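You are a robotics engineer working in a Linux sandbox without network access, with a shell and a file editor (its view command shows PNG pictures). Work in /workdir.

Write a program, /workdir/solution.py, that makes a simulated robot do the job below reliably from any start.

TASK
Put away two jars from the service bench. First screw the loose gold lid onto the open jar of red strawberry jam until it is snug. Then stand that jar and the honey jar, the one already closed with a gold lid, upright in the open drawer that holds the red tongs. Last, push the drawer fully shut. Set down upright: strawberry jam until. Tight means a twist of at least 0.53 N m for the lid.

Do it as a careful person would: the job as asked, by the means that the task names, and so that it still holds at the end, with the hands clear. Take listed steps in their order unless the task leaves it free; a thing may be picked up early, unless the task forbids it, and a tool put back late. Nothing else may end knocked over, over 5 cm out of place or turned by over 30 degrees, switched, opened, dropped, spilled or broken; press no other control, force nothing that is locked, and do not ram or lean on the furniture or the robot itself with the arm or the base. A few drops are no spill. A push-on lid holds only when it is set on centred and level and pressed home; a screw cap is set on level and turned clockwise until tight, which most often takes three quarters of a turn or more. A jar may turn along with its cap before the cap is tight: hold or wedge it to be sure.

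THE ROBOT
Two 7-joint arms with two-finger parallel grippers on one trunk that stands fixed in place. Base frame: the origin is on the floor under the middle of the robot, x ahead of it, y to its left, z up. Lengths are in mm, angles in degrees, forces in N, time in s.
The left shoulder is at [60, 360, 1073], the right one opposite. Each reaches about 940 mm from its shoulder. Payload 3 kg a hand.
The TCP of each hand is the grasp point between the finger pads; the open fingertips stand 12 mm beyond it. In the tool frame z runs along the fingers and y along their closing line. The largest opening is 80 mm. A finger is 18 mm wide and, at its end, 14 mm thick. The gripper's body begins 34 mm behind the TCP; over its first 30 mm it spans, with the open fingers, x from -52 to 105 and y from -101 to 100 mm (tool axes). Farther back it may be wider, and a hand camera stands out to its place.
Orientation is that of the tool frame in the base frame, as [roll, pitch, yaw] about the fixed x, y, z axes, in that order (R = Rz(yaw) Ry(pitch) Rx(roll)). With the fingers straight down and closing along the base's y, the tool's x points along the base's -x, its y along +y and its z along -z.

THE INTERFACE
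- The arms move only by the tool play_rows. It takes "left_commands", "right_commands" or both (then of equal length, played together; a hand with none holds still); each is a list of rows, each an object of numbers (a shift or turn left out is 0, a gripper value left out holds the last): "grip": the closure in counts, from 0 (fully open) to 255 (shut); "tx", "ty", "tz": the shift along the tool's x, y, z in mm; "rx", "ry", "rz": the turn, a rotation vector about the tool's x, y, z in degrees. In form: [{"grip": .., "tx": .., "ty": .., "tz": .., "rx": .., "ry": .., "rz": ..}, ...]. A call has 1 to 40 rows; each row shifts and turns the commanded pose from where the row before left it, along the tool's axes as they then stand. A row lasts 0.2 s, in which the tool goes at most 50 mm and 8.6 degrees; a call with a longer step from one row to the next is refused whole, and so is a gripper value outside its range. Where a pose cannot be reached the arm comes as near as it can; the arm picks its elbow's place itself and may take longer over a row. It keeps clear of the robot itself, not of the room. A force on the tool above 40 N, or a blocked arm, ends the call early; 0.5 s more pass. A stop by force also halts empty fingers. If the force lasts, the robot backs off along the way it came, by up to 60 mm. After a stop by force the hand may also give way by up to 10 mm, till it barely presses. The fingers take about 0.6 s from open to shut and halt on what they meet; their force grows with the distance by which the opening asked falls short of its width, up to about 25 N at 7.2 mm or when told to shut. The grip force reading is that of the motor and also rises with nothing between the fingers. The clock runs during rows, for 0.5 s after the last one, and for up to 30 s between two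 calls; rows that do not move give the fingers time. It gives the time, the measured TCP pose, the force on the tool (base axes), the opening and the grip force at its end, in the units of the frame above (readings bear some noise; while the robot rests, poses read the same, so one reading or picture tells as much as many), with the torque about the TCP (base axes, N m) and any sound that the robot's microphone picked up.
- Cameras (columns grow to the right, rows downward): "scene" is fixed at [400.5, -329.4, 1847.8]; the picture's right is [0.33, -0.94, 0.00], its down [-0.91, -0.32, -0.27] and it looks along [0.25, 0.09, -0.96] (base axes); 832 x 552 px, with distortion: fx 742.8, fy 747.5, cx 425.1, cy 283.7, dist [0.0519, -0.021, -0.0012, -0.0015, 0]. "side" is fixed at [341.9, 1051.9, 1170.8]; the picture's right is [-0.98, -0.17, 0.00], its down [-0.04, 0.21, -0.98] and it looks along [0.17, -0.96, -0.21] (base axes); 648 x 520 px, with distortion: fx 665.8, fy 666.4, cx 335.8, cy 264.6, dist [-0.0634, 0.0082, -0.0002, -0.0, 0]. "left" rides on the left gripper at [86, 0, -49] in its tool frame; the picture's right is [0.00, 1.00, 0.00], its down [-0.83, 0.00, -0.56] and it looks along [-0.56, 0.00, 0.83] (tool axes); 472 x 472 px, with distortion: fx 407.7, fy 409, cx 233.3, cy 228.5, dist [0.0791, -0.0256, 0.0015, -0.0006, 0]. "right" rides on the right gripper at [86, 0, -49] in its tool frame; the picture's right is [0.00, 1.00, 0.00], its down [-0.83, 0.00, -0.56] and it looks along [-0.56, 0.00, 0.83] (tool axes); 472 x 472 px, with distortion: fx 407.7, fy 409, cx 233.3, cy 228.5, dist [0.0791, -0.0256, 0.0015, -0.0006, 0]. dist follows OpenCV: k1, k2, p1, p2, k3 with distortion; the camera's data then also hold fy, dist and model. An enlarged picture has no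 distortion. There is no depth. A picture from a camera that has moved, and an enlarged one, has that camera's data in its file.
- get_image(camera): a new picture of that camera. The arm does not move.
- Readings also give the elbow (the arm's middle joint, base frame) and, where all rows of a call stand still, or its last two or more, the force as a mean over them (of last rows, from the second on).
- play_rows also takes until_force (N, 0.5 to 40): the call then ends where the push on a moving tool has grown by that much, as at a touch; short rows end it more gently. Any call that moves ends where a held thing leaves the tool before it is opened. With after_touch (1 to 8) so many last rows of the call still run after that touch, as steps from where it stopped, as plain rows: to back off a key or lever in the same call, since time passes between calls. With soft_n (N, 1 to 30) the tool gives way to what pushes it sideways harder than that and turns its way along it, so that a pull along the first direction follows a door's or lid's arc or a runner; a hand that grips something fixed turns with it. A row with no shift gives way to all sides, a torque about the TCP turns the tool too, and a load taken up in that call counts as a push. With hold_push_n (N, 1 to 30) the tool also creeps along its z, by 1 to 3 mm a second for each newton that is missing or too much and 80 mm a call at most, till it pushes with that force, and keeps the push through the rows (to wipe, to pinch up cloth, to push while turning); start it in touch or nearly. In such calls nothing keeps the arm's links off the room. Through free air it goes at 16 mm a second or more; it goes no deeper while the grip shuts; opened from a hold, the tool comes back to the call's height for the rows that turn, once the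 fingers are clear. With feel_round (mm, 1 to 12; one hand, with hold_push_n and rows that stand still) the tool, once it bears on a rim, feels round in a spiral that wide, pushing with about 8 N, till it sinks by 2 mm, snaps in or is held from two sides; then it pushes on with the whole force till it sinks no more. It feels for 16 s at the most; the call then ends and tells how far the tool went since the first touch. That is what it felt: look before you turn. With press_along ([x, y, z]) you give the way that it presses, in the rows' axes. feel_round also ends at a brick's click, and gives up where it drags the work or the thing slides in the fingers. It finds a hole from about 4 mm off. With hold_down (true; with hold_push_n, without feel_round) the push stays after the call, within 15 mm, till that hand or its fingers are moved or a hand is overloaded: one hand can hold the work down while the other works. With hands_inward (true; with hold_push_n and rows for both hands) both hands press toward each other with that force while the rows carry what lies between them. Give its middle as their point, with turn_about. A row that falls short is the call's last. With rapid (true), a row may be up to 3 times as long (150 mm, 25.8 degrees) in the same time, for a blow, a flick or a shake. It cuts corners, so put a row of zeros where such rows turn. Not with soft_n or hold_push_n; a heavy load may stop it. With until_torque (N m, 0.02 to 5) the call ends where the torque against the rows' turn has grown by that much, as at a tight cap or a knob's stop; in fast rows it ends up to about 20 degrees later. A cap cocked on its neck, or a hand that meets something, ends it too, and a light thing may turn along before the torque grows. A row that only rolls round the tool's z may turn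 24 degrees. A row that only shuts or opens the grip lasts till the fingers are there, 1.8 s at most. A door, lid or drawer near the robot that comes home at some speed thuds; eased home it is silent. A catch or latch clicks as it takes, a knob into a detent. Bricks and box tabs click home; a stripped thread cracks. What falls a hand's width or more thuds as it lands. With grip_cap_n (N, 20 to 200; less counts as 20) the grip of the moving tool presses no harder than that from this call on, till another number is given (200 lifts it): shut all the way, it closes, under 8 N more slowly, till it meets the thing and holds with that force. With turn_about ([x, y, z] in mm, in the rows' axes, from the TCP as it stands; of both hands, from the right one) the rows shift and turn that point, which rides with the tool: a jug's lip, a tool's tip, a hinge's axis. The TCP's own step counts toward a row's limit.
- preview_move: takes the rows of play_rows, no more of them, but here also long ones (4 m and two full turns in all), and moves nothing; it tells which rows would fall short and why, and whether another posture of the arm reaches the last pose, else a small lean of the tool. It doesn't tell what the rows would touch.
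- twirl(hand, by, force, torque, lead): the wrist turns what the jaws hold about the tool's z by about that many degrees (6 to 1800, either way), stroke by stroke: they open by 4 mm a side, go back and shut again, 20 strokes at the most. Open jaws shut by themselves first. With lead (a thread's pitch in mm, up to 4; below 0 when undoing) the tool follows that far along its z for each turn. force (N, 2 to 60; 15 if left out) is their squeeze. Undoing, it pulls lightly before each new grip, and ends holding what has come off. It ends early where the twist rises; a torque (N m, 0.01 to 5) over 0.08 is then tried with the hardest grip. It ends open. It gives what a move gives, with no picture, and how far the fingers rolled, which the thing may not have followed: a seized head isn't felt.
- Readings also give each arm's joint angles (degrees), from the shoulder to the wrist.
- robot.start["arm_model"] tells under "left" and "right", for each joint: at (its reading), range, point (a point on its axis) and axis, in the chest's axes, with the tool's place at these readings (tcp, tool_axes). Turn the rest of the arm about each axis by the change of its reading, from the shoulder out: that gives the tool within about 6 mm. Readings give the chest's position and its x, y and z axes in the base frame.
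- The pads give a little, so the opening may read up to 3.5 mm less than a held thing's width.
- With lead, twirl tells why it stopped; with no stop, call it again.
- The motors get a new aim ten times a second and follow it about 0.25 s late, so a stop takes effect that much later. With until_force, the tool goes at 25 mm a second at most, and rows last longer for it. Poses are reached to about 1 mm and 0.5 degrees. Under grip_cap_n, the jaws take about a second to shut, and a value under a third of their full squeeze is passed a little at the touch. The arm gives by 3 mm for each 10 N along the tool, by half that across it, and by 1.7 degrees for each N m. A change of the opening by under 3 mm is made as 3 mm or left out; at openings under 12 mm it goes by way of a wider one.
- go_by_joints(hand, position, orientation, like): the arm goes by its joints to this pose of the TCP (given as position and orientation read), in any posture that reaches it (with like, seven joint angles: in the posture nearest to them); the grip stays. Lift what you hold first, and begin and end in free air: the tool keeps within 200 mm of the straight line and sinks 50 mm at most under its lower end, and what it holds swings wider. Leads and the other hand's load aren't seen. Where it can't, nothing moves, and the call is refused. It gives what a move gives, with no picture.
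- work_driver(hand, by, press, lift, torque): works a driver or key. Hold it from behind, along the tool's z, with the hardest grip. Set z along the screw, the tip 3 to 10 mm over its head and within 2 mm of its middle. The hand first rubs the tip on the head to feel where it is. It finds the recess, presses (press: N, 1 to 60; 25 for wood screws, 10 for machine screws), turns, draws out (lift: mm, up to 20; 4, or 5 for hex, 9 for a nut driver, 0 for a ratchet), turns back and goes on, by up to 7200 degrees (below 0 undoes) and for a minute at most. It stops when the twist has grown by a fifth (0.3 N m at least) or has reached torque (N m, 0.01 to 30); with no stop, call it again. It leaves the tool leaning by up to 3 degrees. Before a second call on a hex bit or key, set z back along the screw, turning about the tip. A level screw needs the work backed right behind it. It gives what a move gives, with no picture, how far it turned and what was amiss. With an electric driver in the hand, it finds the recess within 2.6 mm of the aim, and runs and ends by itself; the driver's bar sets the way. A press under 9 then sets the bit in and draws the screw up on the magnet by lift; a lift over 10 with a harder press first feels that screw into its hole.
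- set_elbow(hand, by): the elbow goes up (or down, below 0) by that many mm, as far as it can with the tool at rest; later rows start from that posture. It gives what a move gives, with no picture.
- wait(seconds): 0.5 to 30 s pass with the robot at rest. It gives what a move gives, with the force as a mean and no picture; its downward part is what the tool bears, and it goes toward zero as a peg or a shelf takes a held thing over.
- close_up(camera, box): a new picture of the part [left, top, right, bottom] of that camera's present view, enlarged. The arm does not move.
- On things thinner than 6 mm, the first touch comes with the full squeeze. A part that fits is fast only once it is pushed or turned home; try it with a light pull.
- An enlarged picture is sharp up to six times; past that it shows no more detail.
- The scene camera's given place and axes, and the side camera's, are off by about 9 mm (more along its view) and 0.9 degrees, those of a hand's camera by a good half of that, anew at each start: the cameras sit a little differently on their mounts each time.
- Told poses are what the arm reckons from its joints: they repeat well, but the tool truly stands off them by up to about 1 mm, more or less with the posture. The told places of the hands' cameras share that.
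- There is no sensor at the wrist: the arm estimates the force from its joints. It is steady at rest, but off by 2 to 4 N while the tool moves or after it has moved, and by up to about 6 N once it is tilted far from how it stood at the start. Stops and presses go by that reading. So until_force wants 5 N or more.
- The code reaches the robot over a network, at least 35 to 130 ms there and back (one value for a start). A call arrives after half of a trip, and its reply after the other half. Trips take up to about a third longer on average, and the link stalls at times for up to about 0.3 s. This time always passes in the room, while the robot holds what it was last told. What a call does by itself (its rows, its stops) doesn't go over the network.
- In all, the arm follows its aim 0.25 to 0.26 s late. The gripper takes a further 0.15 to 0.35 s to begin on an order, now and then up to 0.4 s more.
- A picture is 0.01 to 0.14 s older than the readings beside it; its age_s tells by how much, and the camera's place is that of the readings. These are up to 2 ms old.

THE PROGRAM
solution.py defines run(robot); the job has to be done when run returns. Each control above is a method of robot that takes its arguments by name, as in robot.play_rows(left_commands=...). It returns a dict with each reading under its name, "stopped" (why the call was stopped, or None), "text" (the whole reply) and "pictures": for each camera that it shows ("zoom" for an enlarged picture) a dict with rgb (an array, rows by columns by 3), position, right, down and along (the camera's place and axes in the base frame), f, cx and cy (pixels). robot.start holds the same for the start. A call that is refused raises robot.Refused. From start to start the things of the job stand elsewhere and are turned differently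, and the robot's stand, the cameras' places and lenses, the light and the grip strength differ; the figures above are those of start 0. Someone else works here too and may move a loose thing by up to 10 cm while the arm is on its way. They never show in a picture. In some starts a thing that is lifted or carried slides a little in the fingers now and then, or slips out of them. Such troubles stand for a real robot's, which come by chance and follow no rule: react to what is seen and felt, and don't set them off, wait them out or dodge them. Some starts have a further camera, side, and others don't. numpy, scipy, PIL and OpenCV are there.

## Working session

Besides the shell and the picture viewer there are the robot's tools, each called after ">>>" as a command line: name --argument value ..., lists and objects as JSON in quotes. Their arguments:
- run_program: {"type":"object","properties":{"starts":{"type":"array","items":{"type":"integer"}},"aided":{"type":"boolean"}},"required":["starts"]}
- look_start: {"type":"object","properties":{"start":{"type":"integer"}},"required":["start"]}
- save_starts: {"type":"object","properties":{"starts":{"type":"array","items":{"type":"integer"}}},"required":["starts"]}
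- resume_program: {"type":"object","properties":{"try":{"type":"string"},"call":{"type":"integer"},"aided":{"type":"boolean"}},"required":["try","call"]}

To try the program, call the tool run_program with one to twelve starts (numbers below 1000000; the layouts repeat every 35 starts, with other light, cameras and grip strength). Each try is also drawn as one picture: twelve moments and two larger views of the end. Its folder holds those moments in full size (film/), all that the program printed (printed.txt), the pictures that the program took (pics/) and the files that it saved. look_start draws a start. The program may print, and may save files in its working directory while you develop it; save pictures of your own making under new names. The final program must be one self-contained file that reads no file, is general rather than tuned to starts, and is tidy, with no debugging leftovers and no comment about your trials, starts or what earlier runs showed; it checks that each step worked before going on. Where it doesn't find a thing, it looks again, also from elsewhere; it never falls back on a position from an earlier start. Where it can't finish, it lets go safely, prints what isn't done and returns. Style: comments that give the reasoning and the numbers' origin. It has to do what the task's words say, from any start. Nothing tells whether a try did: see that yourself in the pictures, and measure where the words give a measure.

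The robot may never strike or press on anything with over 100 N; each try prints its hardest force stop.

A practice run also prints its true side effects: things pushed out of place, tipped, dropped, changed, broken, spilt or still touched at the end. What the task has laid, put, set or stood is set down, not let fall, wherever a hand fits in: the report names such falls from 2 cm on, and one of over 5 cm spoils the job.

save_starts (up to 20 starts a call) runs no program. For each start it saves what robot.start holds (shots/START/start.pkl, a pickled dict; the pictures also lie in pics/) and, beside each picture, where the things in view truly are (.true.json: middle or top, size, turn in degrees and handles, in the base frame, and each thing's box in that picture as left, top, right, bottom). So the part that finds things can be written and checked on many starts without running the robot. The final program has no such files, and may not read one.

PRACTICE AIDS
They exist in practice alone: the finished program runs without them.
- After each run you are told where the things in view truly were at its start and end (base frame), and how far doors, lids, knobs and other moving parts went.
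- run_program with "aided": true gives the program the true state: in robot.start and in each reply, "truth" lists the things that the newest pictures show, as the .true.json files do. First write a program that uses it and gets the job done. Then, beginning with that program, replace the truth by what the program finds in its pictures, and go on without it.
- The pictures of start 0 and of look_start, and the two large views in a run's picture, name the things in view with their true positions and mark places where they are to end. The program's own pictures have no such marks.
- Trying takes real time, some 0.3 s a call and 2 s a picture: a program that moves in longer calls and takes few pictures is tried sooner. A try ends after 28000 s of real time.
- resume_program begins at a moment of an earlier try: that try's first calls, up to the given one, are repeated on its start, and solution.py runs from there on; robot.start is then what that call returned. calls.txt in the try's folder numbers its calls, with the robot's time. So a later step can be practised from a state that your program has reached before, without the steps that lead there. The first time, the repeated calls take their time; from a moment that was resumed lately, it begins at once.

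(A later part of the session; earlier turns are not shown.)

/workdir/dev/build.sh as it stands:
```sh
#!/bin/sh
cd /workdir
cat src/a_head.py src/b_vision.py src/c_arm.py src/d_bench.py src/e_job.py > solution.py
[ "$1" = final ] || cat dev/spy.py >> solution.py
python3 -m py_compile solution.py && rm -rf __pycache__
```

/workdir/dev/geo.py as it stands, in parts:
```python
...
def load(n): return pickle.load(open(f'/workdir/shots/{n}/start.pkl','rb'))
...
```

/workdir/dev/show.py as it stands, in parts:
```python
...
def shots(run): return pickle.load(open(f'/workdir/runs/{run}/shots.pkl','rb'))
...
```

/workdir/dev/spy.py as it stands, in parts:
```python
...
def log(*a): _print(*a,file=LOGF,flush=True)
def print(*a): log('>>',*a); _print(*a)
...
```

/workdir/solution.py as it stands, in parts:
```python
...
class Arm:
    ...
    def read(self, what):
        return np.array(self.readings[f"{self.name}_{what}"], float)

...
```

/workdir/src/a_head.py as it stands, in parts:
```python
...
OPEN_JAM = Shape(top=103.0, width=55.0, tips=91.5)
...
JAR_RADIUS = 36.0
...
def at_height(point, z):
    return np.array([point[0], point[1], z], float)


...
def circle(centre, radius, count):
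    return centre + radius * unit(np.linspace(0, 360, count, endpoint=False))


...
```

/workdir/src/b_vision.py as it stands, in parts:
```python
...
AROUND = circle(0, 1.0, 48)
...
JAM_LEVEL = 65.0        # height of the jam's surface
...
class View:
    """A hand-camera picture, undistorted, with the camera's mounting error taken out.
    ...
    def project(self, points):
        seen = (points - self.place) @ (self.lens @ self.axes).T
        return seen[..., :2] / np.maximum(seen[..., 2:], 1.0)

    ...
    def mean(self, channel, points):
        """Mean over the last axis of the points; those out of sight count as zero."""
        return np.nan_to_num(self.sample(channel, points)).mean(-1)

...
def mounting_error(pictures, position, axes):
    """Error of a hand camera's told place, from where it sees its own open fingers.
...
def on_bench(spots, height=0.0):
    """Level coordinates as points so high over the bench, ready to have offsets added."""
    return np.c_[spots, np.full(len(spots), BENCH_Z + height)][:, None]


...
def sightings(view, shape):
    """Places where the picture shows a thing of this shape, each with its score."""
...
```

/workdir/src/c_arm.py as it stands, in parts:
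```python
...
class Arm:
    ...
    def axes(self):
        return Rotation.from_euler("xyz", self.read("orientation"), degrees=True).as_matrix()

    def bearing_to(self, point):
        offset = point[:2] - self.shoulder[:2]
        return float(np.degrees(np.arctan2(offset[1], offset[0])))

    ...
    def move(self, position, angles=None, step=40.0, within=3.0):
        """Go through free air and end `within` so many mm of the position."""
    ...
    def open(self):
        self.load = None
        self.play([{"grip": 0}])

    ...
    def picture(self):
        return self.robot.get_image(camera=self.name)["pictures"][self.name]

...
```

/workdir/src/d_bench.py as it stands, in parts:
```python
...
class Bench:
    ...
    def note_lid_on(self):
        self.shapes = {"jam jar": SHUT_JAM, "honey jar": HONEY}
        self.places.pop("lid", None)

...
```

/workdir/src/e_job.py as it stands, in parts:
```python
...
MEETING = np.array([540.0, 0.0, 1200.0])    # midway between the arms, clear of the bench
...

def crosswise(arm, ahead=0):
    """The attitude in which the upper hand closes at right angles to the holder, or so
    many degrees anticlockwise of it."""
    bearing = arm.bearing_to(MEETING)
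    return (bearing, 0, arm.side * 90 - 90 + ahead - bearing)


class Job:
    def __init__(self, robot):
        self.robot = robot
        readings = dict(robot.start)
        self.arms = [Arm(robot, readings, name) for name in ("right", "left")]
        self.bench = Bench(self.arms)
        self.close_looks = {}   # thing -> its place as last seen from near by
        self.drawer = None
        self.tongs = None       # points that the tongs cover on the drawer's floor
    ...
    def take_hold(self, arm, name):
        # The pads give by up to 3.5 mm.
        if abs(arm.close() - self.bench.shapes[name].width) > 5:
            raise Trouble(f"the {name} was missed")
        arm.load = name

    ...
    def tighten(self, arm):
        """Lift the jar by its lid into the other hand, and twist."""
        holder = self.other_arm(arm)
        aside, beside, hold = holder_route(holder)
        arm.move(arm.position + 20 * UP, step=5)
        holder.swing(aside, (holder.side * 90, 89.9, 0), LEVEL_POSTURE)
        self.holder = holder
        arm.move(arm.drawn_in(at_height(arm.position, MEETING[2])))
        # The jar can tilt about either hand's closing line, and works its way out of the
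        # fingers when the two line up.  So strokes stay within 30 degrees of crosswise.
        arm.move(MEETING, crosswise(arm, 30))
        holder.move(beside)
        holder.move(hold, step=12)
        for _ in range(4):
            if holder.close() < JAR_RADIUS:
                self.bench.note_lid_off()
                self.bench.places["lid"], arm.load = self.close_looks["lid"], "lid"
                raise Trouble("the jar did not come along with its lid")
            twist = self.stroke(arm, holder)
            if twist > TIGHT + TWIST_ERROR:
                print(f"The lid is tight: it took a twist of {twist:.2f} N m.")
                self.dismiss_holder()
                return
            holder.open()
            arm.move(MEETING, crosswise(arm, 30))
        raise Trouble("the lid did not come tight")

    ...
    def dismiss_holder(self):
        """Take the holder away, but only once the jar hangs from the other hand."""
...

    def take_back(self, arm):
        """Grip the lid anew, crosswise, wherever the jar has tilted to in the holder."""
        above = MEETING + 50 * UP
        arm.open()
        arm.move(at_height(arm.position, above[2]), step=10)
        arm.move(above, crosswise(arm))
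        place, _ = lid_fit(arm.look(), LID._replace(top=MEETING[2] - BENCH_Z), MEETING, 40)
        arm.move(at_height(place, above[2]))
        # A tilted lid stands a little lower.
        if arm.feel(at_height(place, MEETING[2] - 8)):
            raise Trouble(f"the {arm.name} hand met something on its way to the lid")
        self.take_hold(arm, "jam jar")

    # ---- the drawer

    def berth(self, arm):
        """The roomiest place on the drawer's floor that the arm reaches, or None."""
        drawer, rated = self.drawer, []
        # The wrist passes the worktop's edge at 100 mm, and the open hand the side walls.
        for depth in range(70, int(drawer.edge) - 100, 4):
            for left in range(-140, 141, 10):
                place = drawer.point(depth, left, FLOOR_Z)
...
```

```bash
cd /workdir && cut -c1-330 runs/032_start1002/log.txt
```

```text
   234.5 r open<take_back<dismiss_holder [547.8, -0.1, 1200.4] [179.8, 1.2, -128.1] F [1.1, -0.4, 0.1] Tz -0.1 op 79.9 0.1 q [32, 7, 4, 90, 0, 81, -15]  str[539, -6, 1140]y-17t23 hon[911, -310, 948]y-73t0 lid[538, -25, 1184]y145t23
   236.6 r move<take_back<dismiss_holder [539.3, 0.7, 1246.6] [-179.6, -1.0, -128.0] F [0.5, 0.3, 1.0] Tz -0.18 op 79.9 0.1 q [32, 9, 4, 80, -1, 90, -14]  
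   237.4 r move<take_back<dismiss_holder [546.9, 0.3, 1250.5] [-180.0, 0.1, -128.0] F [0.3, 0.3, 0.6] Tz -0.24 op 79.9 0.1 q [32, 9, 4, 79, 0, 90, -15]  
   239.9 r move<take_back<dismiss_holder [540.6, -0.4, 1249.3] [-179.7, 0.0, 179.8] F [2.2, 0.1, -0.4] Tz -0.16 op 79.9 0.0 q [34, 8, 2, 81, 0, 90, 37]  
  PIC 0 right take_back<dismiss_holder 
   241.3 r move<take_back<dismiss_holder [527.8, -13.3, 1250.8] [-179.8, 0.0, 179.9] F [0.9, -0.3, 1.1] Tz -0.17 op 79.9 0.1 q [34, 5, 2, 85, 0, 89, 36]  
   245.3 r feel<take_back<dismiss_holder [528.2, -13.6, 1191.7] [179.9, 0.0, 179.9] F [1.3, -1.1, 1.9] Tz -0.12 op 79.9 0.0 q [34, 3, 2, 96, 0, 80, 36]  
   247.2 r close<take_hold<take_back<dismiss_holder [527.2, -11.7, 1201.1] [179.6, 0.6, -179.8] F [-2.2, -1.7, 15.8] Tz -0.16 op 0.0 21.2 q [34, 3, 2, 95, 0, 80, 36]  str[541, -8, 1127]y-13t31 lid[541, -33, 1168]y150t31
```

```bash
cd /workdir && cat > dev/t9.py <<'EOF'
def run(robot):
    job=Job(robot); arm,holder=job.arms
    job.bench.note_lid_on(); job.holder=holder
    holder.angles=np.array([-90,89.9,0.])
    b=arm.bearing_to(MEETING); arm.angles=np.array([b,0,arm.angles[0]-b])
    arm.open(); arm.move(at_height(arm.position,1260),step=10)
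    P=[]
    for h in (-35,0,35):
        arm.move(np.array([480.,-250,1340]),(h,0,0)); P.append(arm.picture())
    arm.camera_error=mounting_error(P,arm.position,arm.axes); log('err',arm.camera_error)
    arm.move(np.array([540.,0,1300]),crosswise(arm))
    job.dismiss_holder()
    log('load',arm.load)
    arm.picture(); robot.get_image(camera='scene')
EOF
cat src/a_head.py src/b_vision.py src/c_arm.py src/d_bench.py src/e_job.py dev/t9.py dev/spy.py > solution.py
```

```text
(no output)
```

>>> resume_program --try "024_start1002" --call 138 --aided true

```text
start 1002: the program crashed; ended at 263 s after 17 calls; force stops 0; side effects: spare jam is still touched; spare jam/cap is still touched; picture: runs/033_start1002/film.png
truly, at the start (base frame, mm): strawberry jam jar middle [935.0, -559.0, 951.0], turned 108.0 degrees; honey jar middle [911.0, -310.0, 948.0], turned -73.0 degrees; second left service bench drawer middle [829.0, -173.0, 626.0], slid to 240.0 (shut 0.0, open 655.0)
truly, at the end (base frame, mm): strawberry jam jar middle [539.0, -13.0, 1135.0], turned -14.0 degrees; honey jar middle [911.0, -310.0, 948.0], turned -73.0 degrees; second left service bench drawer middle [829.0, -173.0, 626.0], slid to 240.0 (shut 0.0, open 655.0); lid middle [538.0, -37.0, 1177.0], turned 149.0 degrees
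truly, parts that move: second left service bench drawer slides from 0 (shut) to 655 (open) mm: 240 at the start, 240 to 240 on the way, 240 at the end
Traceback (most recent call last):
  File "solution.py", line 1275, in run
    try: _run(Spy(robot))
         ~~~~^^^^^^^^^^^^
  File "solution.py", line 1225, in run
    job.dismiss_holder()
    ~~~~~~~~~~~~~~~~~~^^
  File "solution.py", line 1091, in dismiss_holder
    self.take_back(arm)
    ~~~~~~~~~~~~~~^^^^^
  File "solution.py", line 1111, in take_back
    self.take_hold(arm, "jam jar")
    ~~~~~~~~~~~~~~^^^^^^^^^^^^^^^^
  File "solution.py", line 969, in take_hold
    raise Trouble(f"the {name} was missed")
<run_path>.Trouble: the jam jar was missed
```

```bash
cd /workdir && tail -n +8 runs/033_start1002/log.txt | cut -c1-330 
```

```text
   245.5 r move [479.8, -250.2, 1339.5] [180.0, 0.1, -145.0] F [1.9, -1.2, 0.8] Tz -0.24 op 79.9 0.1 q [29, -18, -11, 97, -3, 100, -17]  
  PIC 2 right picture 
err [ 1.25  0.55 -5.2   0.05]
   248.5 r move [540.1, 0.2, 1300.2] [-179.8, -0.3, 179.8] F [1.6, -1.7, 0.8] Tz -0.24 op 79.9 0.0 q [35, 12, 1, 68, 0, 99, 37]  
   249.3 r open<take_back<dismiss_holder [540.3, 0.2, 1300.0] [-179.9, -0.3, 179.9] F [2.2, -0.7, 0.9] Tz -0.26 op 79.9 0.0 q [35, 12, 1, 68, 0, 99, 37]  str[539, -7, 1140]y-17t23
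   251.4 r move<take_back<dismiss_holder [540.8, 0.0, 1250.4] [179.8, 0.1, 179.9] F [1.5, -1.2, 1.0] Tz -0.23 op 79.9 0.0 q [35, 8, 1, 81, 0, 90, 37]  str[539, -6, 1140]y-17t23
   252.2 r move<take_back<dismiss_holder [539.3, -0.0, 1250.4] [179.8, 0.1, 179.9] F [1.4, -2.2, 1.0] Tz -0.26 op 79.9 0.0 q [35, 8, 1, 81, 0, 89, 37]  
  PIC 3 right take_back<dismiss_holder 
   253.3 r move<take_back<dismiss_holder [533.7, -27.7, 1249.2] [-179.9, -0.3, -179.6] F [1.5, -0.7, 0.9] Tz -0.27 op 79.9 0.0 q [34, 4, 0, 86, 0, 89, 34]  
   257.4 r feel<take_back<dismiss_holder [534.2, -28.2, 1192.4] [-179.9, 0.2, -180.0] F [1.6, -2.1, 1.0] Tz 0.04 op 79.9 0.2 q [33, 2, 1, 97, 0, 79, 35]  
   263.1 r close<take_hold<take_back<dismiss_holder [533.1, -24.6, 1194.1] [-179.5, 0.3, 180.0] F [2.0, 5.7, 4.8] Tz -0.01 op 33.5 28.3 q [34, 3, 1, 96, 0, 80, 35]  str[539, -13, 1135]y-14t30 lid[538, -37, 1177]y149t30
```

```bash
cd /workdir && python3 - <<'EOF'
p='src/e_job.py'
s=open(p).read()
s=s.replace('''            self.take_back(arm)
        holder.open()
''','''            arm.open()
            self.take_hold(arm, "jam jar")
        holder.open()
''')
a=s.index('    def take_back(self, arm):'); b=s.index('    # ---- the drawer')
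s=s[:a]+s[b:]
a=s.index('def crosswise('); b=s.index('class Job:')
s=s[:a]+s[b:]
s=s.replace('''        # The jar can tilt about either hand's closing line, and works its way out of the
        # fingers when the two line up.  So strokes stay within 30 degrees of crosswise.
        arm.move(MEETING, crosswise(arm, 30))
''','''        # The jar can tilt about either hand's closing line, and works its way out of the
        # fingers when the two line up.  So a stroke runs from 30 degrees before the
        # crosswise position to 30 degrees after it.
        bearing = arm.bearing_to(MEETING)
        wound_up = (bearing, 0, arm.side * 90 - 60 - bearing)
        arm.move(MEETING, wound_up)
''')
s=s.replace("            arm.move(MEETING, crosswise(arm, 30))\n","            arm.move(MEETING, wound_up)\n")
open(p,'w').write(s)
EOF
sed -n 1,25p src/e_job.py; sed -n '/def tighten/,/# ---- the drawer/p' src/e_job.py
cat > dev/spy2.py <<'EOF'
_stroke=Job.stroke
def stroke(self,arm,holder):
    spin=arm.spin; seq=[]
    def tq(): return (arm.read("wrist_torque")[2]-holder.read("wrist_torque")[2])/2
    t0=tq()
    def spy_spin(*a,**k):
        r=spin(*a,**k); seq.append(f"{(tq()-t0)*100:.0f}"); return r
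    arm.spin=spy_spin
    try: return _stroke(self,arm,holder)
    finally:
        del arm.spin; log('STROKE',arm.name,' '.join(seq),'| op',arm.read('opening'),'F',arm.read('wrist_force'))
Job.stroke=stroke
EOF
dev/build.sh && cat dev/spy2.py >> solution.py
```

```text
# -------------------------------------------------------------------------- the job

SEATED = 109.0          # height of the lid's top when it rests on the start of the thread
MEETING = np.array([540.0, 0.0, 1200.0])    # midway between the arms, clear of the bench
OVER_JARS = 1130.0      # a jar that hangs from the TCP at this height clears a standing one
TIGHT = 0.53            # N m, from the task
TWIST_ERROR = 0.14      # the most by which the wrists' torque estimates overrate a twist
ATTEMPTS = 12


def holder_route(holder):
    """Where the hand that holds the glass stands aside, waits beside the jar, and grips it."""
    # It comes in level from its own side, its camera underneath, and takes the glass near
    # its foot with the middle of the pads.
    inward = np.array([0.0, holder.side, 0.0])
    hold = MEETING - 70 * UP - 6 * inward
    return hold - 240 * inward + 70 * UP, hold - 140 * inward, hold


class Job:
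    def __init__(self, robot):
        self.robot = robot
        readings = dict(robot.start)
        self.arms = [Arm(robot, readings, name) for name in ("right", "left")]
        self.bench = Bench(self.arms)
    def tighten(self, arm):
        """Lift the jar by its lid into the other hand, and twist."""
        holder = self.other_arm(arm)
        aside, beside, hold = holder_route(holder)
        arm.move(arm.position + 20 * UP, step=5)
        holder.swing(aside, (holder.side * 90, 89.9, 0), LEVEL_POSTURE)
        self.holder = holder
        arm.move(arm.drawn_in(at_height(arm.position, MEETING[2])))
        # The jar can tilt about either hand's closing line, and works its way out of the
        # fingers when the two line up.  So a stroke runs from 30 degrees before the
        # crosswise position to 30 degrees after it.
        bearing = arm.bearing_to(MEETING)
        wound_up = (bearing, 0, arm.side * 90 - 60 - bearing)
        arm.move(MEETING, wound_up)
        holder.move(beside)
        holder.move(hold, step=12)
        for _ in range(4):
            if holder.close() < JAR_RADIUS:
                self.bench.note_lid_off()
                self.bench.places["lid"], arm.load = self.close_looks["lid"], "lid"
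                raise Trouble("the jar did not come along with its lid")
            twist = self.stroke(arm, holder)
            if twist > TIGHT + TWIST_ERROR:
                print(f"The lid is tight: it took a twist of {twist:.2f} N m.")
                self.dismiss_holder()
                return
            holder.open()
            arm.move(MEETING, wound_up)
        raise Trouble("the lid did not come tight")

    def stroke(self, arm, holder):
        """Turn the lid by up to 60 degrees in small steps; give the highest torque reached."""
        def torque():
            # Both wrists bear the same twist, and their errors are independent.
            return (arm.read("wrist_torque")[2] - holder.read("wrist_torque")[2]) / 2

        # Glass and lid skid in the pads till they wedge, so a pause in the rise is no end.
        slack, highest = torque(), 0.0
        for _ in range(20):
            arm.spin(3, 1.5)
            highest = max(highest, torque() - slack)
            if highest > TIGHT + 2 * TWIST_ERROR:
                break
        return highest

    def dismiss_holder(self):
        """Take the holder away, but only once the jar hangs from the other hand."""
        holder, arm = self.holder, self.other_arm(self.holder)
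        if not arm.load and JAR_RADIUS < holder.read("opening") < 75:
            arm.open()
            self.take_hold(arm, "jam jar")
        holder.open()
        aside, beside, _ = holder_route(holder)
        if apart(holder.position, aside) > 50:
            holder.move(beside, step=20)
            holder.move(aside)
        self.holder = None
        holder.park()

    # ---- the drawer
```

>>> run_program --starts '[1002,1003,1001,68,97,61]' --aided true

```text
start 1002: the program ran to its end; ended at 379 s after 186 calls; force stops 0; side effects: none; picture: runs/034_start1002/film.png
truly, at the start (base frame, mm): strawberry jam jar middle [935.0, -559.0, 951.0], turned 108.0 degrees; honey jar middle [911.0, -310.0, 948.0], turned -73.0 degrees; second left service bench drawer middle [829.0, -173.0, 626.0], slid to 240.0 (shut 0.0, open 655.0)
truly, at the end (base frame, mm): strawberry jam jar middle [870.0, -233.0, 661.0], turned -177.0 degrees; honey jar middle [868.0, -115.0, 658.0], turned -77.0 degrees; second left service bench drawer middle [1069.0, -173.0, 626.0], slid to -0.0 (shut 0.0, open 655.0)
truly, parts that move: second left service bench drawer slides from 0 (shut) to 655 (open) mm: 240 at the start, -0 to 240 on the way, -0 at the end; sandwich press switch turns from -7 (shut) to 7 (open) degrees: -7 at the start, -7 to -7 on the way, -7 at the end; sandwich press lid turns from 0 (shut) to 100 (open) degrees: -0 at the start, -0 to -0 on the way, -0 at the end; top left service bench drawer slides from 0 (shut) to 655 (open) mm: 0 at the start, 0 to 0 on the way, 0 at the end; toaster browning dial turns from 0 (shut) to 250 (open) degrees: 100 at the start, 100 to 100 on the way, 100 at the end; toaster cancel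 button slides from 0 (shut) to 2 (open) mm: -0 at the start, -0 to -0 on the way, -0 at the end; toaster lever slides from 0 (shut) to 76 (open) mm: -0 at the start, -0 to -0 on the way, -0 at the end; third left service bench drawer slides from 0 (shut) to 655 (open) mm: 0 at the start, 0 to 0 on the way, 0 at the end
Trying again: the jam jar slipped out of the right hand.
Trying again: the jam jar slipped out of the right hand.
The lid is tight: it took a twist of 0.89 N m.

start 1003: the program ran to its end; ended at 251 s after 111 calls; force stops 0; side effects: none; picture: runs/034_start1003/film.png
truly, at the start (base frame, mm): strawberry jam jar middle [897.0, -216.0, 951.0], turned -69.0 degrees; honey jar middle [621.0, 247.0, 948.0], turned 21.0 degrees; second left service bench drawer middle [679.0, 77.0, 626.0], slid to 240.0 (shut 0.0, open 655.0); lid middle [621.0, 247.0, 992.0], turned 21.0 degrees; lid middle [680.0, -107.0, 907.0], turned -90.0 degrees
truly, at the end (base frame, mm): strawberry jam jar middle [713.0, 16.0, 661.0], turned -6.0 degrees; honey jar middle [716.0, 217.0, 658.0], turned 33.0 degrees; second left service bench drawer middle [919.0, 77.0, 626.0], slid to -0.0 (shut 0.0, open 655.0)
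truly, parts that move: second left service bench drawer slides from 0 (shut) to 655 (open) mm: 240 at the start, 0 to 240 on the way, -0 at the end; sandwich press switch turns from -7 (shut) to 7 (open) degrees: -7 at the start, -7 to -7 on the way, -7 at the end; sandwich press lid turns from 0 (shut) to 100 (open) degrees: -0 at the start, -0 to -0 on the way, -0 at the end; toaster browning dial turns from 0 (shut) to 250 (open) degrees: 100 at the start, 100 to 100 on the way, 100 at the end; top left service bench drawer slides from 0 (shut) to 655 (open) mm: 0 at the start, 0 to 0 on the way, 0 at the end; toaster cancel button slides from 0 (shut) to 2 (open) mm: -0 at the start, -0 to -0 on the way, -0 at the end; left service bench cupboard door turns from 0 (shut) to 94 (open) degrees: 0 at the start, 0 to 0 on the way, 0 at the end; third left service bench drawer slides from 0 (shut) to 655 (open) mm: 0 at the start, 0 to 0 on the way, 0 at the end
The lid is tight: it took a twist of 0.87 N m.

start 1001: the program ran to its end; ended at 221 s after 101 calls; force stops 0; side effects: none; picture: runs/034_start1001/film.png
truly, at the start (base frame, mm): strawberry jam jar middle [695.0, -499.0, 951.0], turned -85.0 degrees; second left service bench drawer inside top [751.0, 77.0, 610.0], turned -90.0 degrees; honey jar middle [758.0, -128.0, 948.0], turned 63.0 degrees; second left service bench drawer middle [679.0, 77.0, 626.0], slid to 240.0 (shut 0.0, open 655.0); lid middle [680.0, -224.0, 907.0], turned -90.0 degrees; lid middle [758.0, -128.0, 992.0], turned 63.0 degrees
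truly, at the end (base frame, mm): strawberry jam jar middle [720.0, 23.0, 661.0], turned 8.0 degrees; honey jar middle [720.0, 141.0, 658.0], turned 46.0 degrees; second left service bench drawer middle [919.0, 77.0, 626.0], slid to -0.0 (shut 0.0, open 655.0)
truly, parts that move: second left service bench drawer slides from 0 (shut) to 655 (open) mm: 240 at the start, 0 to 240 on the way, -0 at the end; sandwich press switch turns from -7 (shut) to 7 (open) degrees: -7 at the start, -7 to -7 on the way, -7 at the end; sandwich press lid turns from 0 (shut) to 100 (open) degrees: -0 at the start, -0 to -0 on the way, -0 at the end; top left service bench drawer slides from 0 (shut) to 655 (open) mm: 0 at the start, 0 to 0 on the way, 0 at the end; left service bench cupboard door turns from 0 (shut) to 94 (open) degrees: 0 at the start, 0 to 0 on the way, 0 at the end; third left service bench drawer slides from 0 (shut) to 655 (open) mm: 0 at the start, 0 to 0 on the way, 0 at the end
The lid is tight: it took a twist of 0.89 N m.

start 68: the program ran to its end; ended at 266 s after 124 calls; force stops 0; side effects: none; picture: runs/034_start68/film.png
truly, at the start (base frame, mm): strawberry jam jar middle [824.0, -284.0, 951.0], turned 147.0 degrees; second left service bench drawer inside top [801.0, 77.0, 610.0], turned -90.0 degrees; honey jar middle [743.0, 299.0, 948.0], turned -80.0 degrees; second left service bench drawer middle [729.0, 77.0, 626.0], slid to 240.0 (shut 0.0, open 655.0); lid middle [743.0, 299.0, 992.0], turned -80.0 degrees; lid middle [730.0, 43.0, 907.0], turned -90.0 degrees
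truly, at the end (base frame, mm): strawberry jam jar middle [766.0, 216.0, 661.0], turned -5.0 degrees; honey jar middle [764.0, 96.0, 658.0], turned -75.0 degrees; second left service bench drawer middle [969.0, 77.0, 626.0], slid to -0.0 (shut 0.0, open 655.0)
truly, parts that move: second left service bench drawer slides from 0 (shut) to 655 (open) mm: 240 at the start, -0 to 240 on the way, -0 at the end; sandwich press switch turns from -7 (shut) to 7 (open) degrees: -7 at the start, -7 to -7 on the way, -7 at the end; sandwich press lid turns from 0 (shut) to 100 (open) degrees: -0 at the start, -0 to -0 on the way, -0 at the end; top left service bench drawer slides from 0 (shut) to 655 (open) mm: 0 at the start, 0 to 0 on the way, 0 at the end; toaster browning dial turns from 0 (shut) to 250 (open) degrees: 100 at the start, 100 to 100 on the way, 100 at the end; toaster lever slides from 0 (shut) to 76 (open) mm: -0 at the start, -0 to -0 on the way, -0 at the end; left service bench cupboard door turns from 0 (shut) to 94 (open) degrees: 0 at the start, 0 to 0 on the way, 0 at the end; third left service bench drawer slides from 0 (shut) to 655 (open) mm: 0 at the start, 0 to 0 on the way, 0 at the end
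The lid is tight: it took a twist of 0.89 N m.

start 97: the program ran to its end; ended at 223 s after 103 calls; force stops 0; side effects: none; picture: runs/034_start97/film.png
truly, at the start (base frame, mm): strawberry jam jar middle [737.0, -128.0, 951.0], turned 147.0 degrees; second left service bench drawer inside top [751.0, -23.0, 610.0], turned -90.0 degrees; honey jar middle [642.0, 115.0, 948.0], turned 51.0 degrees; second left service bench drawer middle [679.0, -23.0, 626.0], slid to 240.0 (shut 0.0, open 655.0); lid middle [642.0, 115.0, 992.0], turned 51.0 degrees; lid middle [680.0, -232.0, 907.0], turned -90.0 degrees
truly, at the end (base frame, mm): strawberry jam jar middle [721.0, -88.0, 661.0], turned -154.0 degrees; honey jar middle [720.0, 116.0, 658.0], turned 73.0 degrees; second left service bench drawer middle [919.0, -23.0, 626.0], slid to -0.0 (shut 0.0, open 655.0)
truly, parts that move: second left service bench drawer slides from 0 (shut) to 655 (open) mm: 240 at the start, 0 to 240 on the way, -0 at the end; sandwich press switch turns from -7 (shut) to 7 (open) degrees: -7 at the start, -7 to -7 on the way, -7 at the end; top left service bench drawer slides from 0 (shut) to 655 (open) mm: 0 at the start, 0 to 0 on the way, 0 at the end; sandwich press lid turns from 0 (shut) to 100 (open) degrees: -0 at the start, -0 to -0 on the way, -0 at the end; toaster browning dial turns from 0 (shut) to 250 (open) degrees: 100 at the start, 100 to 100 on the way, 100 at the end; toaster cancel button slides from 0 (shut) to 2 (open) mm: -0 at the start, -0 to -0 on the way, -0 at the end; toaster lever slides from 0 (shut) to 76 (open) mm: -0 at the start, -0 to -0 on the way, -0 at the end; third left service bench drawer slides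 from 0 (shut) to 655 (open) mm: 0 at the start, 0 to 0 on the way, 0 at the end
The lid is tight: it took a twist of 0.91 N m.

start 61: the program ran to its end; ended at 249 s after 116 calls; force stops 0; side effects: none; picture: runs/034_start61/film.png
truly, at the start (base frame, mm): strawberry jam jar middle [883.0, -132.0, 951.0], turned 164.0 degrees; second left service bench drawer inside top [851.0, -23.0, 610.0], turned -90.0 degrees; honey jar middle [749.0, 130.0, 948.0], turned 119.0 degrees; second left service bench drawer middle [779.0, -23.0, 626.0], slid to 240.0 (shut 0.0, open 655.0); lid middle [749.0, 130.0, 992.0], turned 119.0 degrees; lid middle [735.0, -160.0, 907.0], turned -90.0 degrees
truly, at the end (base frame, mm): strawberry jam jar middle [818.0, -87.0, 661.0], turned -137.0 degrees; honey jar middle [819.0, 118.0, 658.0], turned 137.0 degrees; second left service bench drawer middle [1019.0, -23.0, 626.0], slid to -0.0 (shut 0.0, open 655.0)
truly, parts that move: second left service bench drawer slides from 0 (shut) to 655 (open) mm: 240 at the start, -0 to 240 on the way, -0 at the end; toaster browning dial turns from 0 (shut) to 250 (open) degrees: 100 at the start, 100 to 100 on the way, 100 at the end; sandwich press lid turns from 0 (shut) to 100 (open) degrees: -0 at the start, -0 to -0 on the way, -0 at the end; sandwich press switch turns from -7 (shut) to 7 (open) degrees: -7 at the start, -7 to -7 on the way, -7 at the end; top left service bench drawer slides from 0 (shut) to 655 (open) mm: 0 at the start, 0 to 0 on the way, 0 at the end; toaster cancel button slides from 0 (shut) to 2 (open) mm: -0 at the start, -0 to -0 on the way, -0 at the end; toaster lever slides from 0 (shut) to 76 (open) mm: -0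 at the start, -0 to -0 on the way, -0 at the end; left service bench cupboard door turns from 0 (shut) to 94 (open) degrees: 0 at the start, 0 to 0 on the way, 0 at the end
The lid is tight: it took a twist of 0.97 N m.
```

```bash
cd /workdir && for d in runs/034_*; do echo $d; grep -h STROKE $d/log.txt; grep -h 'spin<stroke' $d/log.txt | tail -1 | cut -c1-260; done; grep -n -B6 -A3 'slipped' runs/034_start1002/log.txt | cut -c1-280
```

```text
runs/034_start1001
STROKE right 26 31 42 52 32 24 46 57 78 76 89 | op 59.7 F [ 1.1  0.2 -2.6]
   114.7 r spin<spy_spin<stroke<stroke<tighten<close_jam [540.9, 0.2, 1200.5] [179.8, -0.1, 177.5] F [1.1, 0.2, -2.6] Tz 0.93 op 59.7 29.5 q [47, 7, -11, 90, 1, 82, 38]  str[540, 1, 1146]y6t1 lid[540, 0, 1194]y-104t1
runs/034_start1002
STROKE right 33 47 56 66 62 72 89 | op 59.6 F [-0.1 -4.  -3.7]
   236.3 r spin<spy_spin<stroke<stroke<tighten<close_jam [538.0, -0.5, 1201.0] [-179.9, -0.1, -169.4] F [-0.1, -4.0, -3.7] Tz 0.63 op 59.6 26.1 q [37, 6, 0, 91, 0, 82, 26]  str[540, 0, 1145]y-167t1 lid[540, 0, 1193]y11t1
runs/034_start1003
STROKE right 26 45 38 57 70 78 87 | op 59.2 F [ 4.8  0.3 -3.9]
   136.9 r spin<spy_spin<stroke<stroke<tighten<close_jam [539.7, -0.5, 1199.5] [179.7, 0.4, -169.9] F [4.8, 0.3, -3.9] Tz 0.88 op 59.2 30.3 q [45, 6, -9, 91, 1, 81, 26]  lid[537, -1, 1192]y-92t1
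runs/034_start61
STROKE right 22 26 38 56 60 56 49 57 80 97 | op 59.7 F [ 0.3  0.7 -5.8]
   137.2 r spin<spy_spin<stroke<stroke<tighten<close_jam [538.8, -1.4, 1200.5] [179.9, 0.1, -179.5] F [0.3, 0.7, -5.8] Tz 0.94 op 59.7 23.0 q [43, 6, -6, 91, 0, 82, 35]  str[540, -2, 1145]y-137t1 lid[540, -1, 1193]y-101t1
runs/034_start68
STROKE left 12 20 32 46 56 66 73 81 80 89 | op 59.6 F [-2.3  1.4 -5.9]
   157.8 l spin<spy_spin<stroke<stroke<tighten<close_jam [540.4, -0.6, 1200.8] [179.7, 0.1, 1.9] F [-2.3, 1.4, -5.9] Tz 1.23 op 59.6 33.7 q [2, 8, 37, 90, -4, 82, -137]  lid[542, 0, 1193]y133t1
runs/034_start97
STROKE right 39 45 51 64 70 90 | op 59.5 F [-2.7  2.6 -4.2]
   113.0 r spin<spy_spin<stroke<stroke<tighten<close_jam [540.0, 0.5, 1199.6] [179.5, -0.1, -166.4] F [-2.7, 2.6, -4.2] Tz 0.81 op 59.5 41.0 q [32, 7, 4, 90, 0, 82, 23]  str[540, -1, 1143]y-140t1 lid[541, 0, 1191]y-164t1
25-    40.1 r move<inspect<fetch<make_handy<close_jam [886.7, -549.8, 1060.5] [179.9, -50.0, -12.7] F [2.0, -0.7, 0.2] Tz -0.1 op 79.9 0.1 q [-18, 39, 5, 82, -12, 7, -171]  
26-  PIC 7 right sight<inspect<fetch<make_handy<close_jam 
27-    41.4 r move<fetch<make_handy<close_jam [903.2, -561.6, 1044.4] [-180.0, -50.0, -12.8] F [1.2, -2.2, -0.6] Tz 0.06 op 79.9 0.0 q [-19, 45, 6, 76, -12, 9, -172]  
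28-    45.7 r feel<fetch<make_handy<close_jam [948.0, -571.4, 1005.4] [179.9, -50.0, -12.8] F [1.5, -2.2, 0.6] Tz 0.13 op 79.9 0.0 q [-18, 60, 7, 54, -12, 15, -174]  
29-    47.5 r close<take_hold<fetch<make_handy<close_jam [948.0, -571.1, 1007.0] [179.7, -50.2, -13.0] F [1.3, 0.6, 2.8] Tz -0.04 op 51.0 27.5 q [-17, 60, 6, 54, -12, 15, -173]  str[933, -566, 952]y107t2
30-    49.0 r move<put_down<make_handy<close_jam [948.5, -572.2, 1025.5] [-179.3, -49.7, -13.4] F [1.9, -2.2, -0.9] Tz -0.02 op 0.0 16.8 q [-18, 59, 8, 53, -11, 17, -174] STOP  the held thing left the tool; the commanded pose is now the measured one str[933, -562, 951]y106t0
31:>> Trying again: the jam jar slipped out of the right hand.
32-    50.6 r open<clear_hands [948.5, -572.1, 1025.6] [-179.3, -49.8, -13.4] F [2.0, -2.2, -0.8] Tz -0.01 op 79.8 0.0 q [-18, 59, 8, 53, -11, 17, -174]  
33-    52.9 r move<rise<travel<park<clear_hands [936.7, -569.5, 1199.8] [-179.8, -50.1, -13.1] F [2.1, -1.3, -0.9] Tz -0.07 op 79.8 0.0 q [-18, 51, 11, 42, -11, 36, -176]  
34-    57.1 r swing<travel<park<clear_hands [300.0, -500.1, 1299.8] [-180.0, 0.1, -180.0] F [0.6, -0.7, 0.0] Tz -0.08 op 79.8 0.0 q [-31, -46, 0, 125, 0, 101, -31]  
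--
52-  PIC 14 right sight<inspect<fetch<make_handy<close_jam 
53-    84.7 r move<fetch<make_handy<close_jam [880.9, -549.8, 1034.0] [-179.3, -62.0, -14.1] F [1.0, -1.2, 0.9] Tz -0.26 op 79.8 0.0 q [-11, 43, -4, 87, -12, -13, -165]  
54-    89.0 r feel<fetch<make_handy<close_jam [933.6, -562.3, 1004.5] [180.0, -62.2, -13.5] F [-0.1, -1.5, 1.6] Tz 0.04 op 79.8 0.0 q [-13, 57, -1, 67, -14, -6, -165]  
55-    90.8 r close<take_hold<fetch<make_handy<close_jam [933.7, -562.5, 1004.8] [179.5, -62.0, -13.0] F [0.3, -1.2, 1.0] Tz -0.02 op 55.0 27.9 q [-13, 57, -1, 67, -14, -6, -165]  str[933, -562, 952]y106t0
56-    92.4 r move<put_down<make_handy<close_jam [933.7, -562.2, 1029.1] [179.5, -62.0, -13.1] F [1.1, -1.1, -5.8] Tz -0.13 op 55.0 27.9 q [-13, 54, 0, 68, -10, -4, -169]  str[933, -562, 976]y106t0
57-    94.3 r move<put_down<make_handy<close_jam [818.1, -572.2, 1031.6] [-179.3, -62.3, -16.4] F [1.6, -0.9, 0.6] Tz -0.07 op 0.0 0.2 q [-10, 35, -8, 103, -11, -21, -165] STOP  the held thing left the tool; the commanded pose is now the measured one str[885, -563, 951]y103t0
58:>> Trying again: the jam jar slipped out of the right hand.
59-    96.1 r open<clear_hands [818.2, -572.4, 1031.4] [-179.3, -62.2, -16.4] F [0.8, -2.2, 0.2] Tz 0.0 op 79.9 0.1 q [-10, 35, -8, 103, -11, -21, -165]  
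60-    98.2 r move<rise<travel<park<clear_hands [818.4, -571.7, 1199.7] [179.6, -62.0, -15.5] F [1.9, -1.1, -0.1] Tz -0.27 op 79.9 0.1 q [-22, 21, 5, 98, -18, -1, -164]  
61-   102.2 r swing<travel<park<clear_hands [299.3, -499.6, 1299.9] [179.9, 0.0, -180.0] F [0.5, -2.0, 0.5] Tz -0.26 op 79.9 0.1 q [-31, -46, 0, 125, 0, 101, -31]  
```

```bash
cd /workdir && sed -n 18,26p runs/034_start1002/log.txt | cut -c1-250; cat > dev/v9.py <<'EOF'
import pickle,sys,numpy as np,cv2
src=''.join(open(f'src/{n}').read() for n in('a_head.py','b_vision.py','c_arm.py'))
exec(src)
S=pickle.load(open(sys.argv[1]+'/shots.pkl','rb'))
def err(cam):
    sh=[s for s in S if s['cam']==cam][:3]; st=sh[-1]['state']
    return mounting_error([s['pic'] for s in sh],np.array(st[cam+'_position']),Rotation.from_euler('xyz',st[cam+'_orientation'],degrees=True).as_matrix())
ims=[]
for i in map(int,sys.argv[2:]):
    s=S[i]; e=err(s['cam']); v=View(s['pic'],e); print(i,s['tag'],'err',e,'cam',v.place.round(),v.axes[2].round(2))
    t=np.array(s['mem']['jam']['centre']); print('truth',t,[(p.round(1),round(sc,2)) for p,sc in sightings(v,OPEN_JAM)])
    im=cv2.undistort(s['pic']['rgb'],v.lens,np.array(s['pic']['dist']))
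    im=cv2.resize(im,None,fx=2,fy=2,interpolation=cv2.INTER_CUBIC)
    for p,c in [(t,(0,255,0))]+[(p,(0,0,255)) for p,_ in sightings(v,OPEN_JAM)]:
        for q in v.project(at_height(p,1002)+26.5*AROUND[::2]): cv2.circle(im,tuple(int(x*2+0.5) for x in q),1,c,-1)
    ims.append(im)
cv2.imwrite('dev/a.png',np.hstack(ims)[...,::-1])
EOF
python3 dev/v9.py runs/034_start1002 7 14
```

```text
    26.0 r swing<travel<look_in_drawer<measure_drawer<survey [622.5, -153.8, 1200.2] [179.9, -22.0, -179.7] F [0.3, -1.4, -0.8] Tz -0.16 op 79.9 0.1 q [12, 25, 7, 61, 4, 113, 20]  
    27.2 r move<travel<look_in_drawer<measure_drawer<survey [622.8, -153.9, 1130.0] [179.9, -22.0, -179.7] F [1.6, -1.4, 1.2] Tz -0.07 op 79.9 0.0 q [12, 22, 7, 76, 4, 101, 19]  lid[830, -432, 907]y-90t0
  PIC 6 right look_in_drawer<measure_drawer<survey 
    28.4 r move<rise<travel<park<look_in_drawer<measure_drawer<survey [622.8, -154.1, 1199.9] [-179.9, -21.9, -179.9] F [1.1, -0.1, -0.5] Tz -0.14 op 79.9 0.1 q [12, 25, 7, 61, 4, 113, 20]  
    31.3 r swing<travel<park<look_in_drawer<measure_drawer<survey [299.9, -499.9, 1300.2] [-180.0, 0.2, -179.8] F [2.3, -1.8, 1.1] Tz -0.22 op 79.9 0.1 q [-31, -46, 0, 125, 0, 101, -31]  
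    37.2 r swing<travel<fetch<make_handy<close_jam [887.0, -549.8, 1199.7] [180.0, -49.9, -12.7] F [1.7, -1.1, 0.4] Tz -0.08 op 79.9 0.1 q [-19, 33, 8, 73, -8, 24, -175]  
    39.3 r move<travel<fetch<make_handy<close_jam [886.1, -550.3, 1060.3] [179.9, -50.0, -13.3] F [1.9, -1.4, -0.8] Tz -0.09 op 79.9 0.1 q [-17, 39, 4, 82, -12, 7, -170]  
    40.1 r move<inspect<fetch<make_handy<close_jam [886.7, -549.8, 1060.5] [179.9, -50.0, -12.7] F [2.0, -0.7, 0.2] Tz -0.1 op 79.9 0.1 q [-18, 39, 5, 82, -12, 7, -171]  
  PIC 7 right sight<inspect<fetch<make_handy<close_jam 
7 picture<look<sight<inspect<fetch<make_handy<close_jam err [ 1.7   0.85 -5.4   0.05] cam [ 902. -556. 1163.] [ 0.27 -0.06 -0.96]
truth [ 935. -559.  951.] [(array([ 948.2, -572.3,  900. ]), 0.76)]
14 picture<look<sight<inspect<fetch<make_handy<close_jam err [ 1.7   0.85 -5.4   0.05] cam [ 883. -559. 1165.] [ 0.45 -0.11 -0.89]
truth [ 933. -562.  951.] [(array([ 932.9, -561.7,  900. ]), 0.8)]
```

View /workdir/dev/a.png

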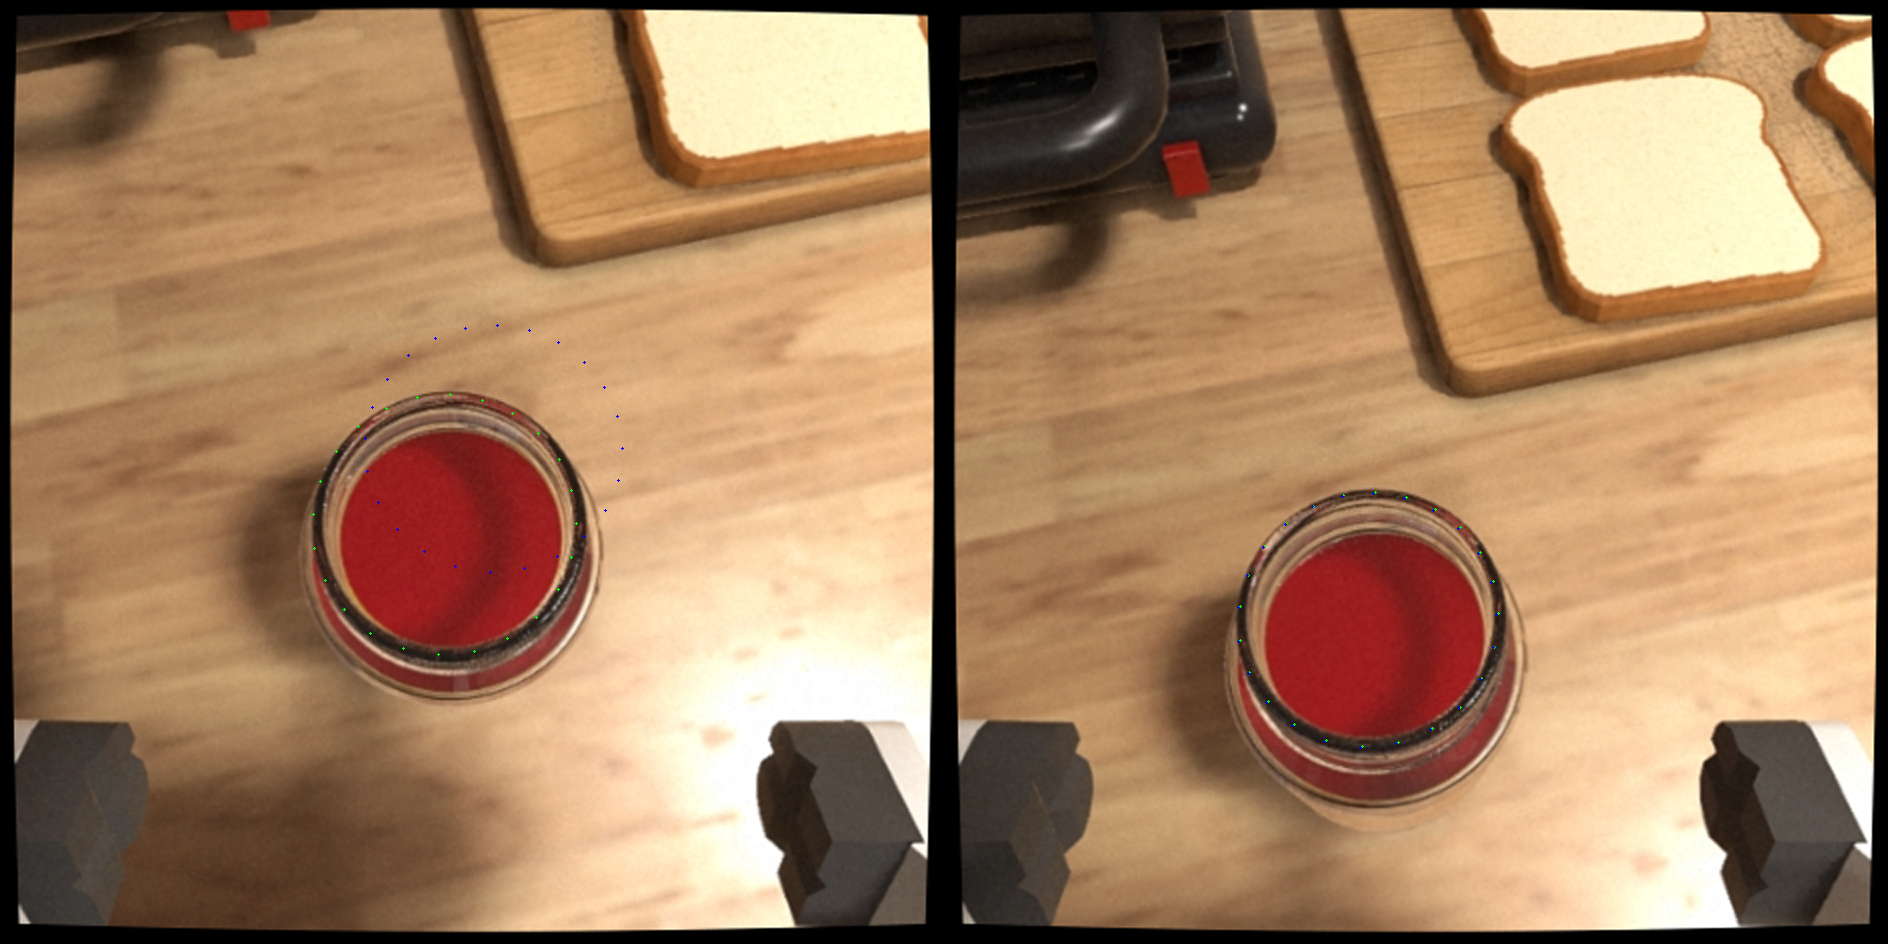

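```bash
cd /workdir && cat >> dev/v9.py <<'EOF'
s=S[int(sys.argv[2])]; v=View(s['pic'],err(s['cam']))
t=np.array(s['mem']['jam']['centre'])
g=lambda a:np.uint8(np.nan_to_num(a).clip(0,1)*255)
cv2.imwrite('dev/b.png',np.hstack([g(v.red),g(v.gold),g(v.redness/2),g(v.yellow+0.2)]))
disc = np.r_[circle(0, 10, 6), circle(0, 19, 12), circle(0, 28, 18)]
toward=at_height(v.place-t,0); beyond = JAR_RADIUS * AROUND[AROUND @ toward < 0.3 * np.linalg.norm(toward)]
for p in (t[:2],[948.2,-572.3],[943,-567]):
    sp=np.array([p]); su=on_bench(sp,JAM_LEVEL)
    print(p,v.mean(v.red,su+disc),v.mean(v.red,su+beyond),v.mean(v.gold,on_bench(sp,103)+disc))
print('jam redness,yellow',v.redness[265,225],v.yellow[265,225],'wood',v.redness[150,150],v.yellow[150,150])
EOF
python3 dev/v9.py runs/034_start1002 7
```

```text
7 picture<look<sight<inspect<fetch<make_handy<close_jam err [ 1.7   0.85 -5.4   0.05] cam [ 902. -556. 1163.] [ 0.27 -0.06 -0.96]
truth [ 935. -559.  951.] [(array([ 948.2, -572.3,  900. ]), 0.76)]
[ 935. -559.] [0.692216] [0.00202498] [0.]
[948.2, -572.3] [0.5904584] [0.08698459] [0.]
[943, -567] [0.7035562] [0.] [0.]
jam redness,yellow 1.4927125 -0.0241611 wood 0.23581791 0.3367653
```

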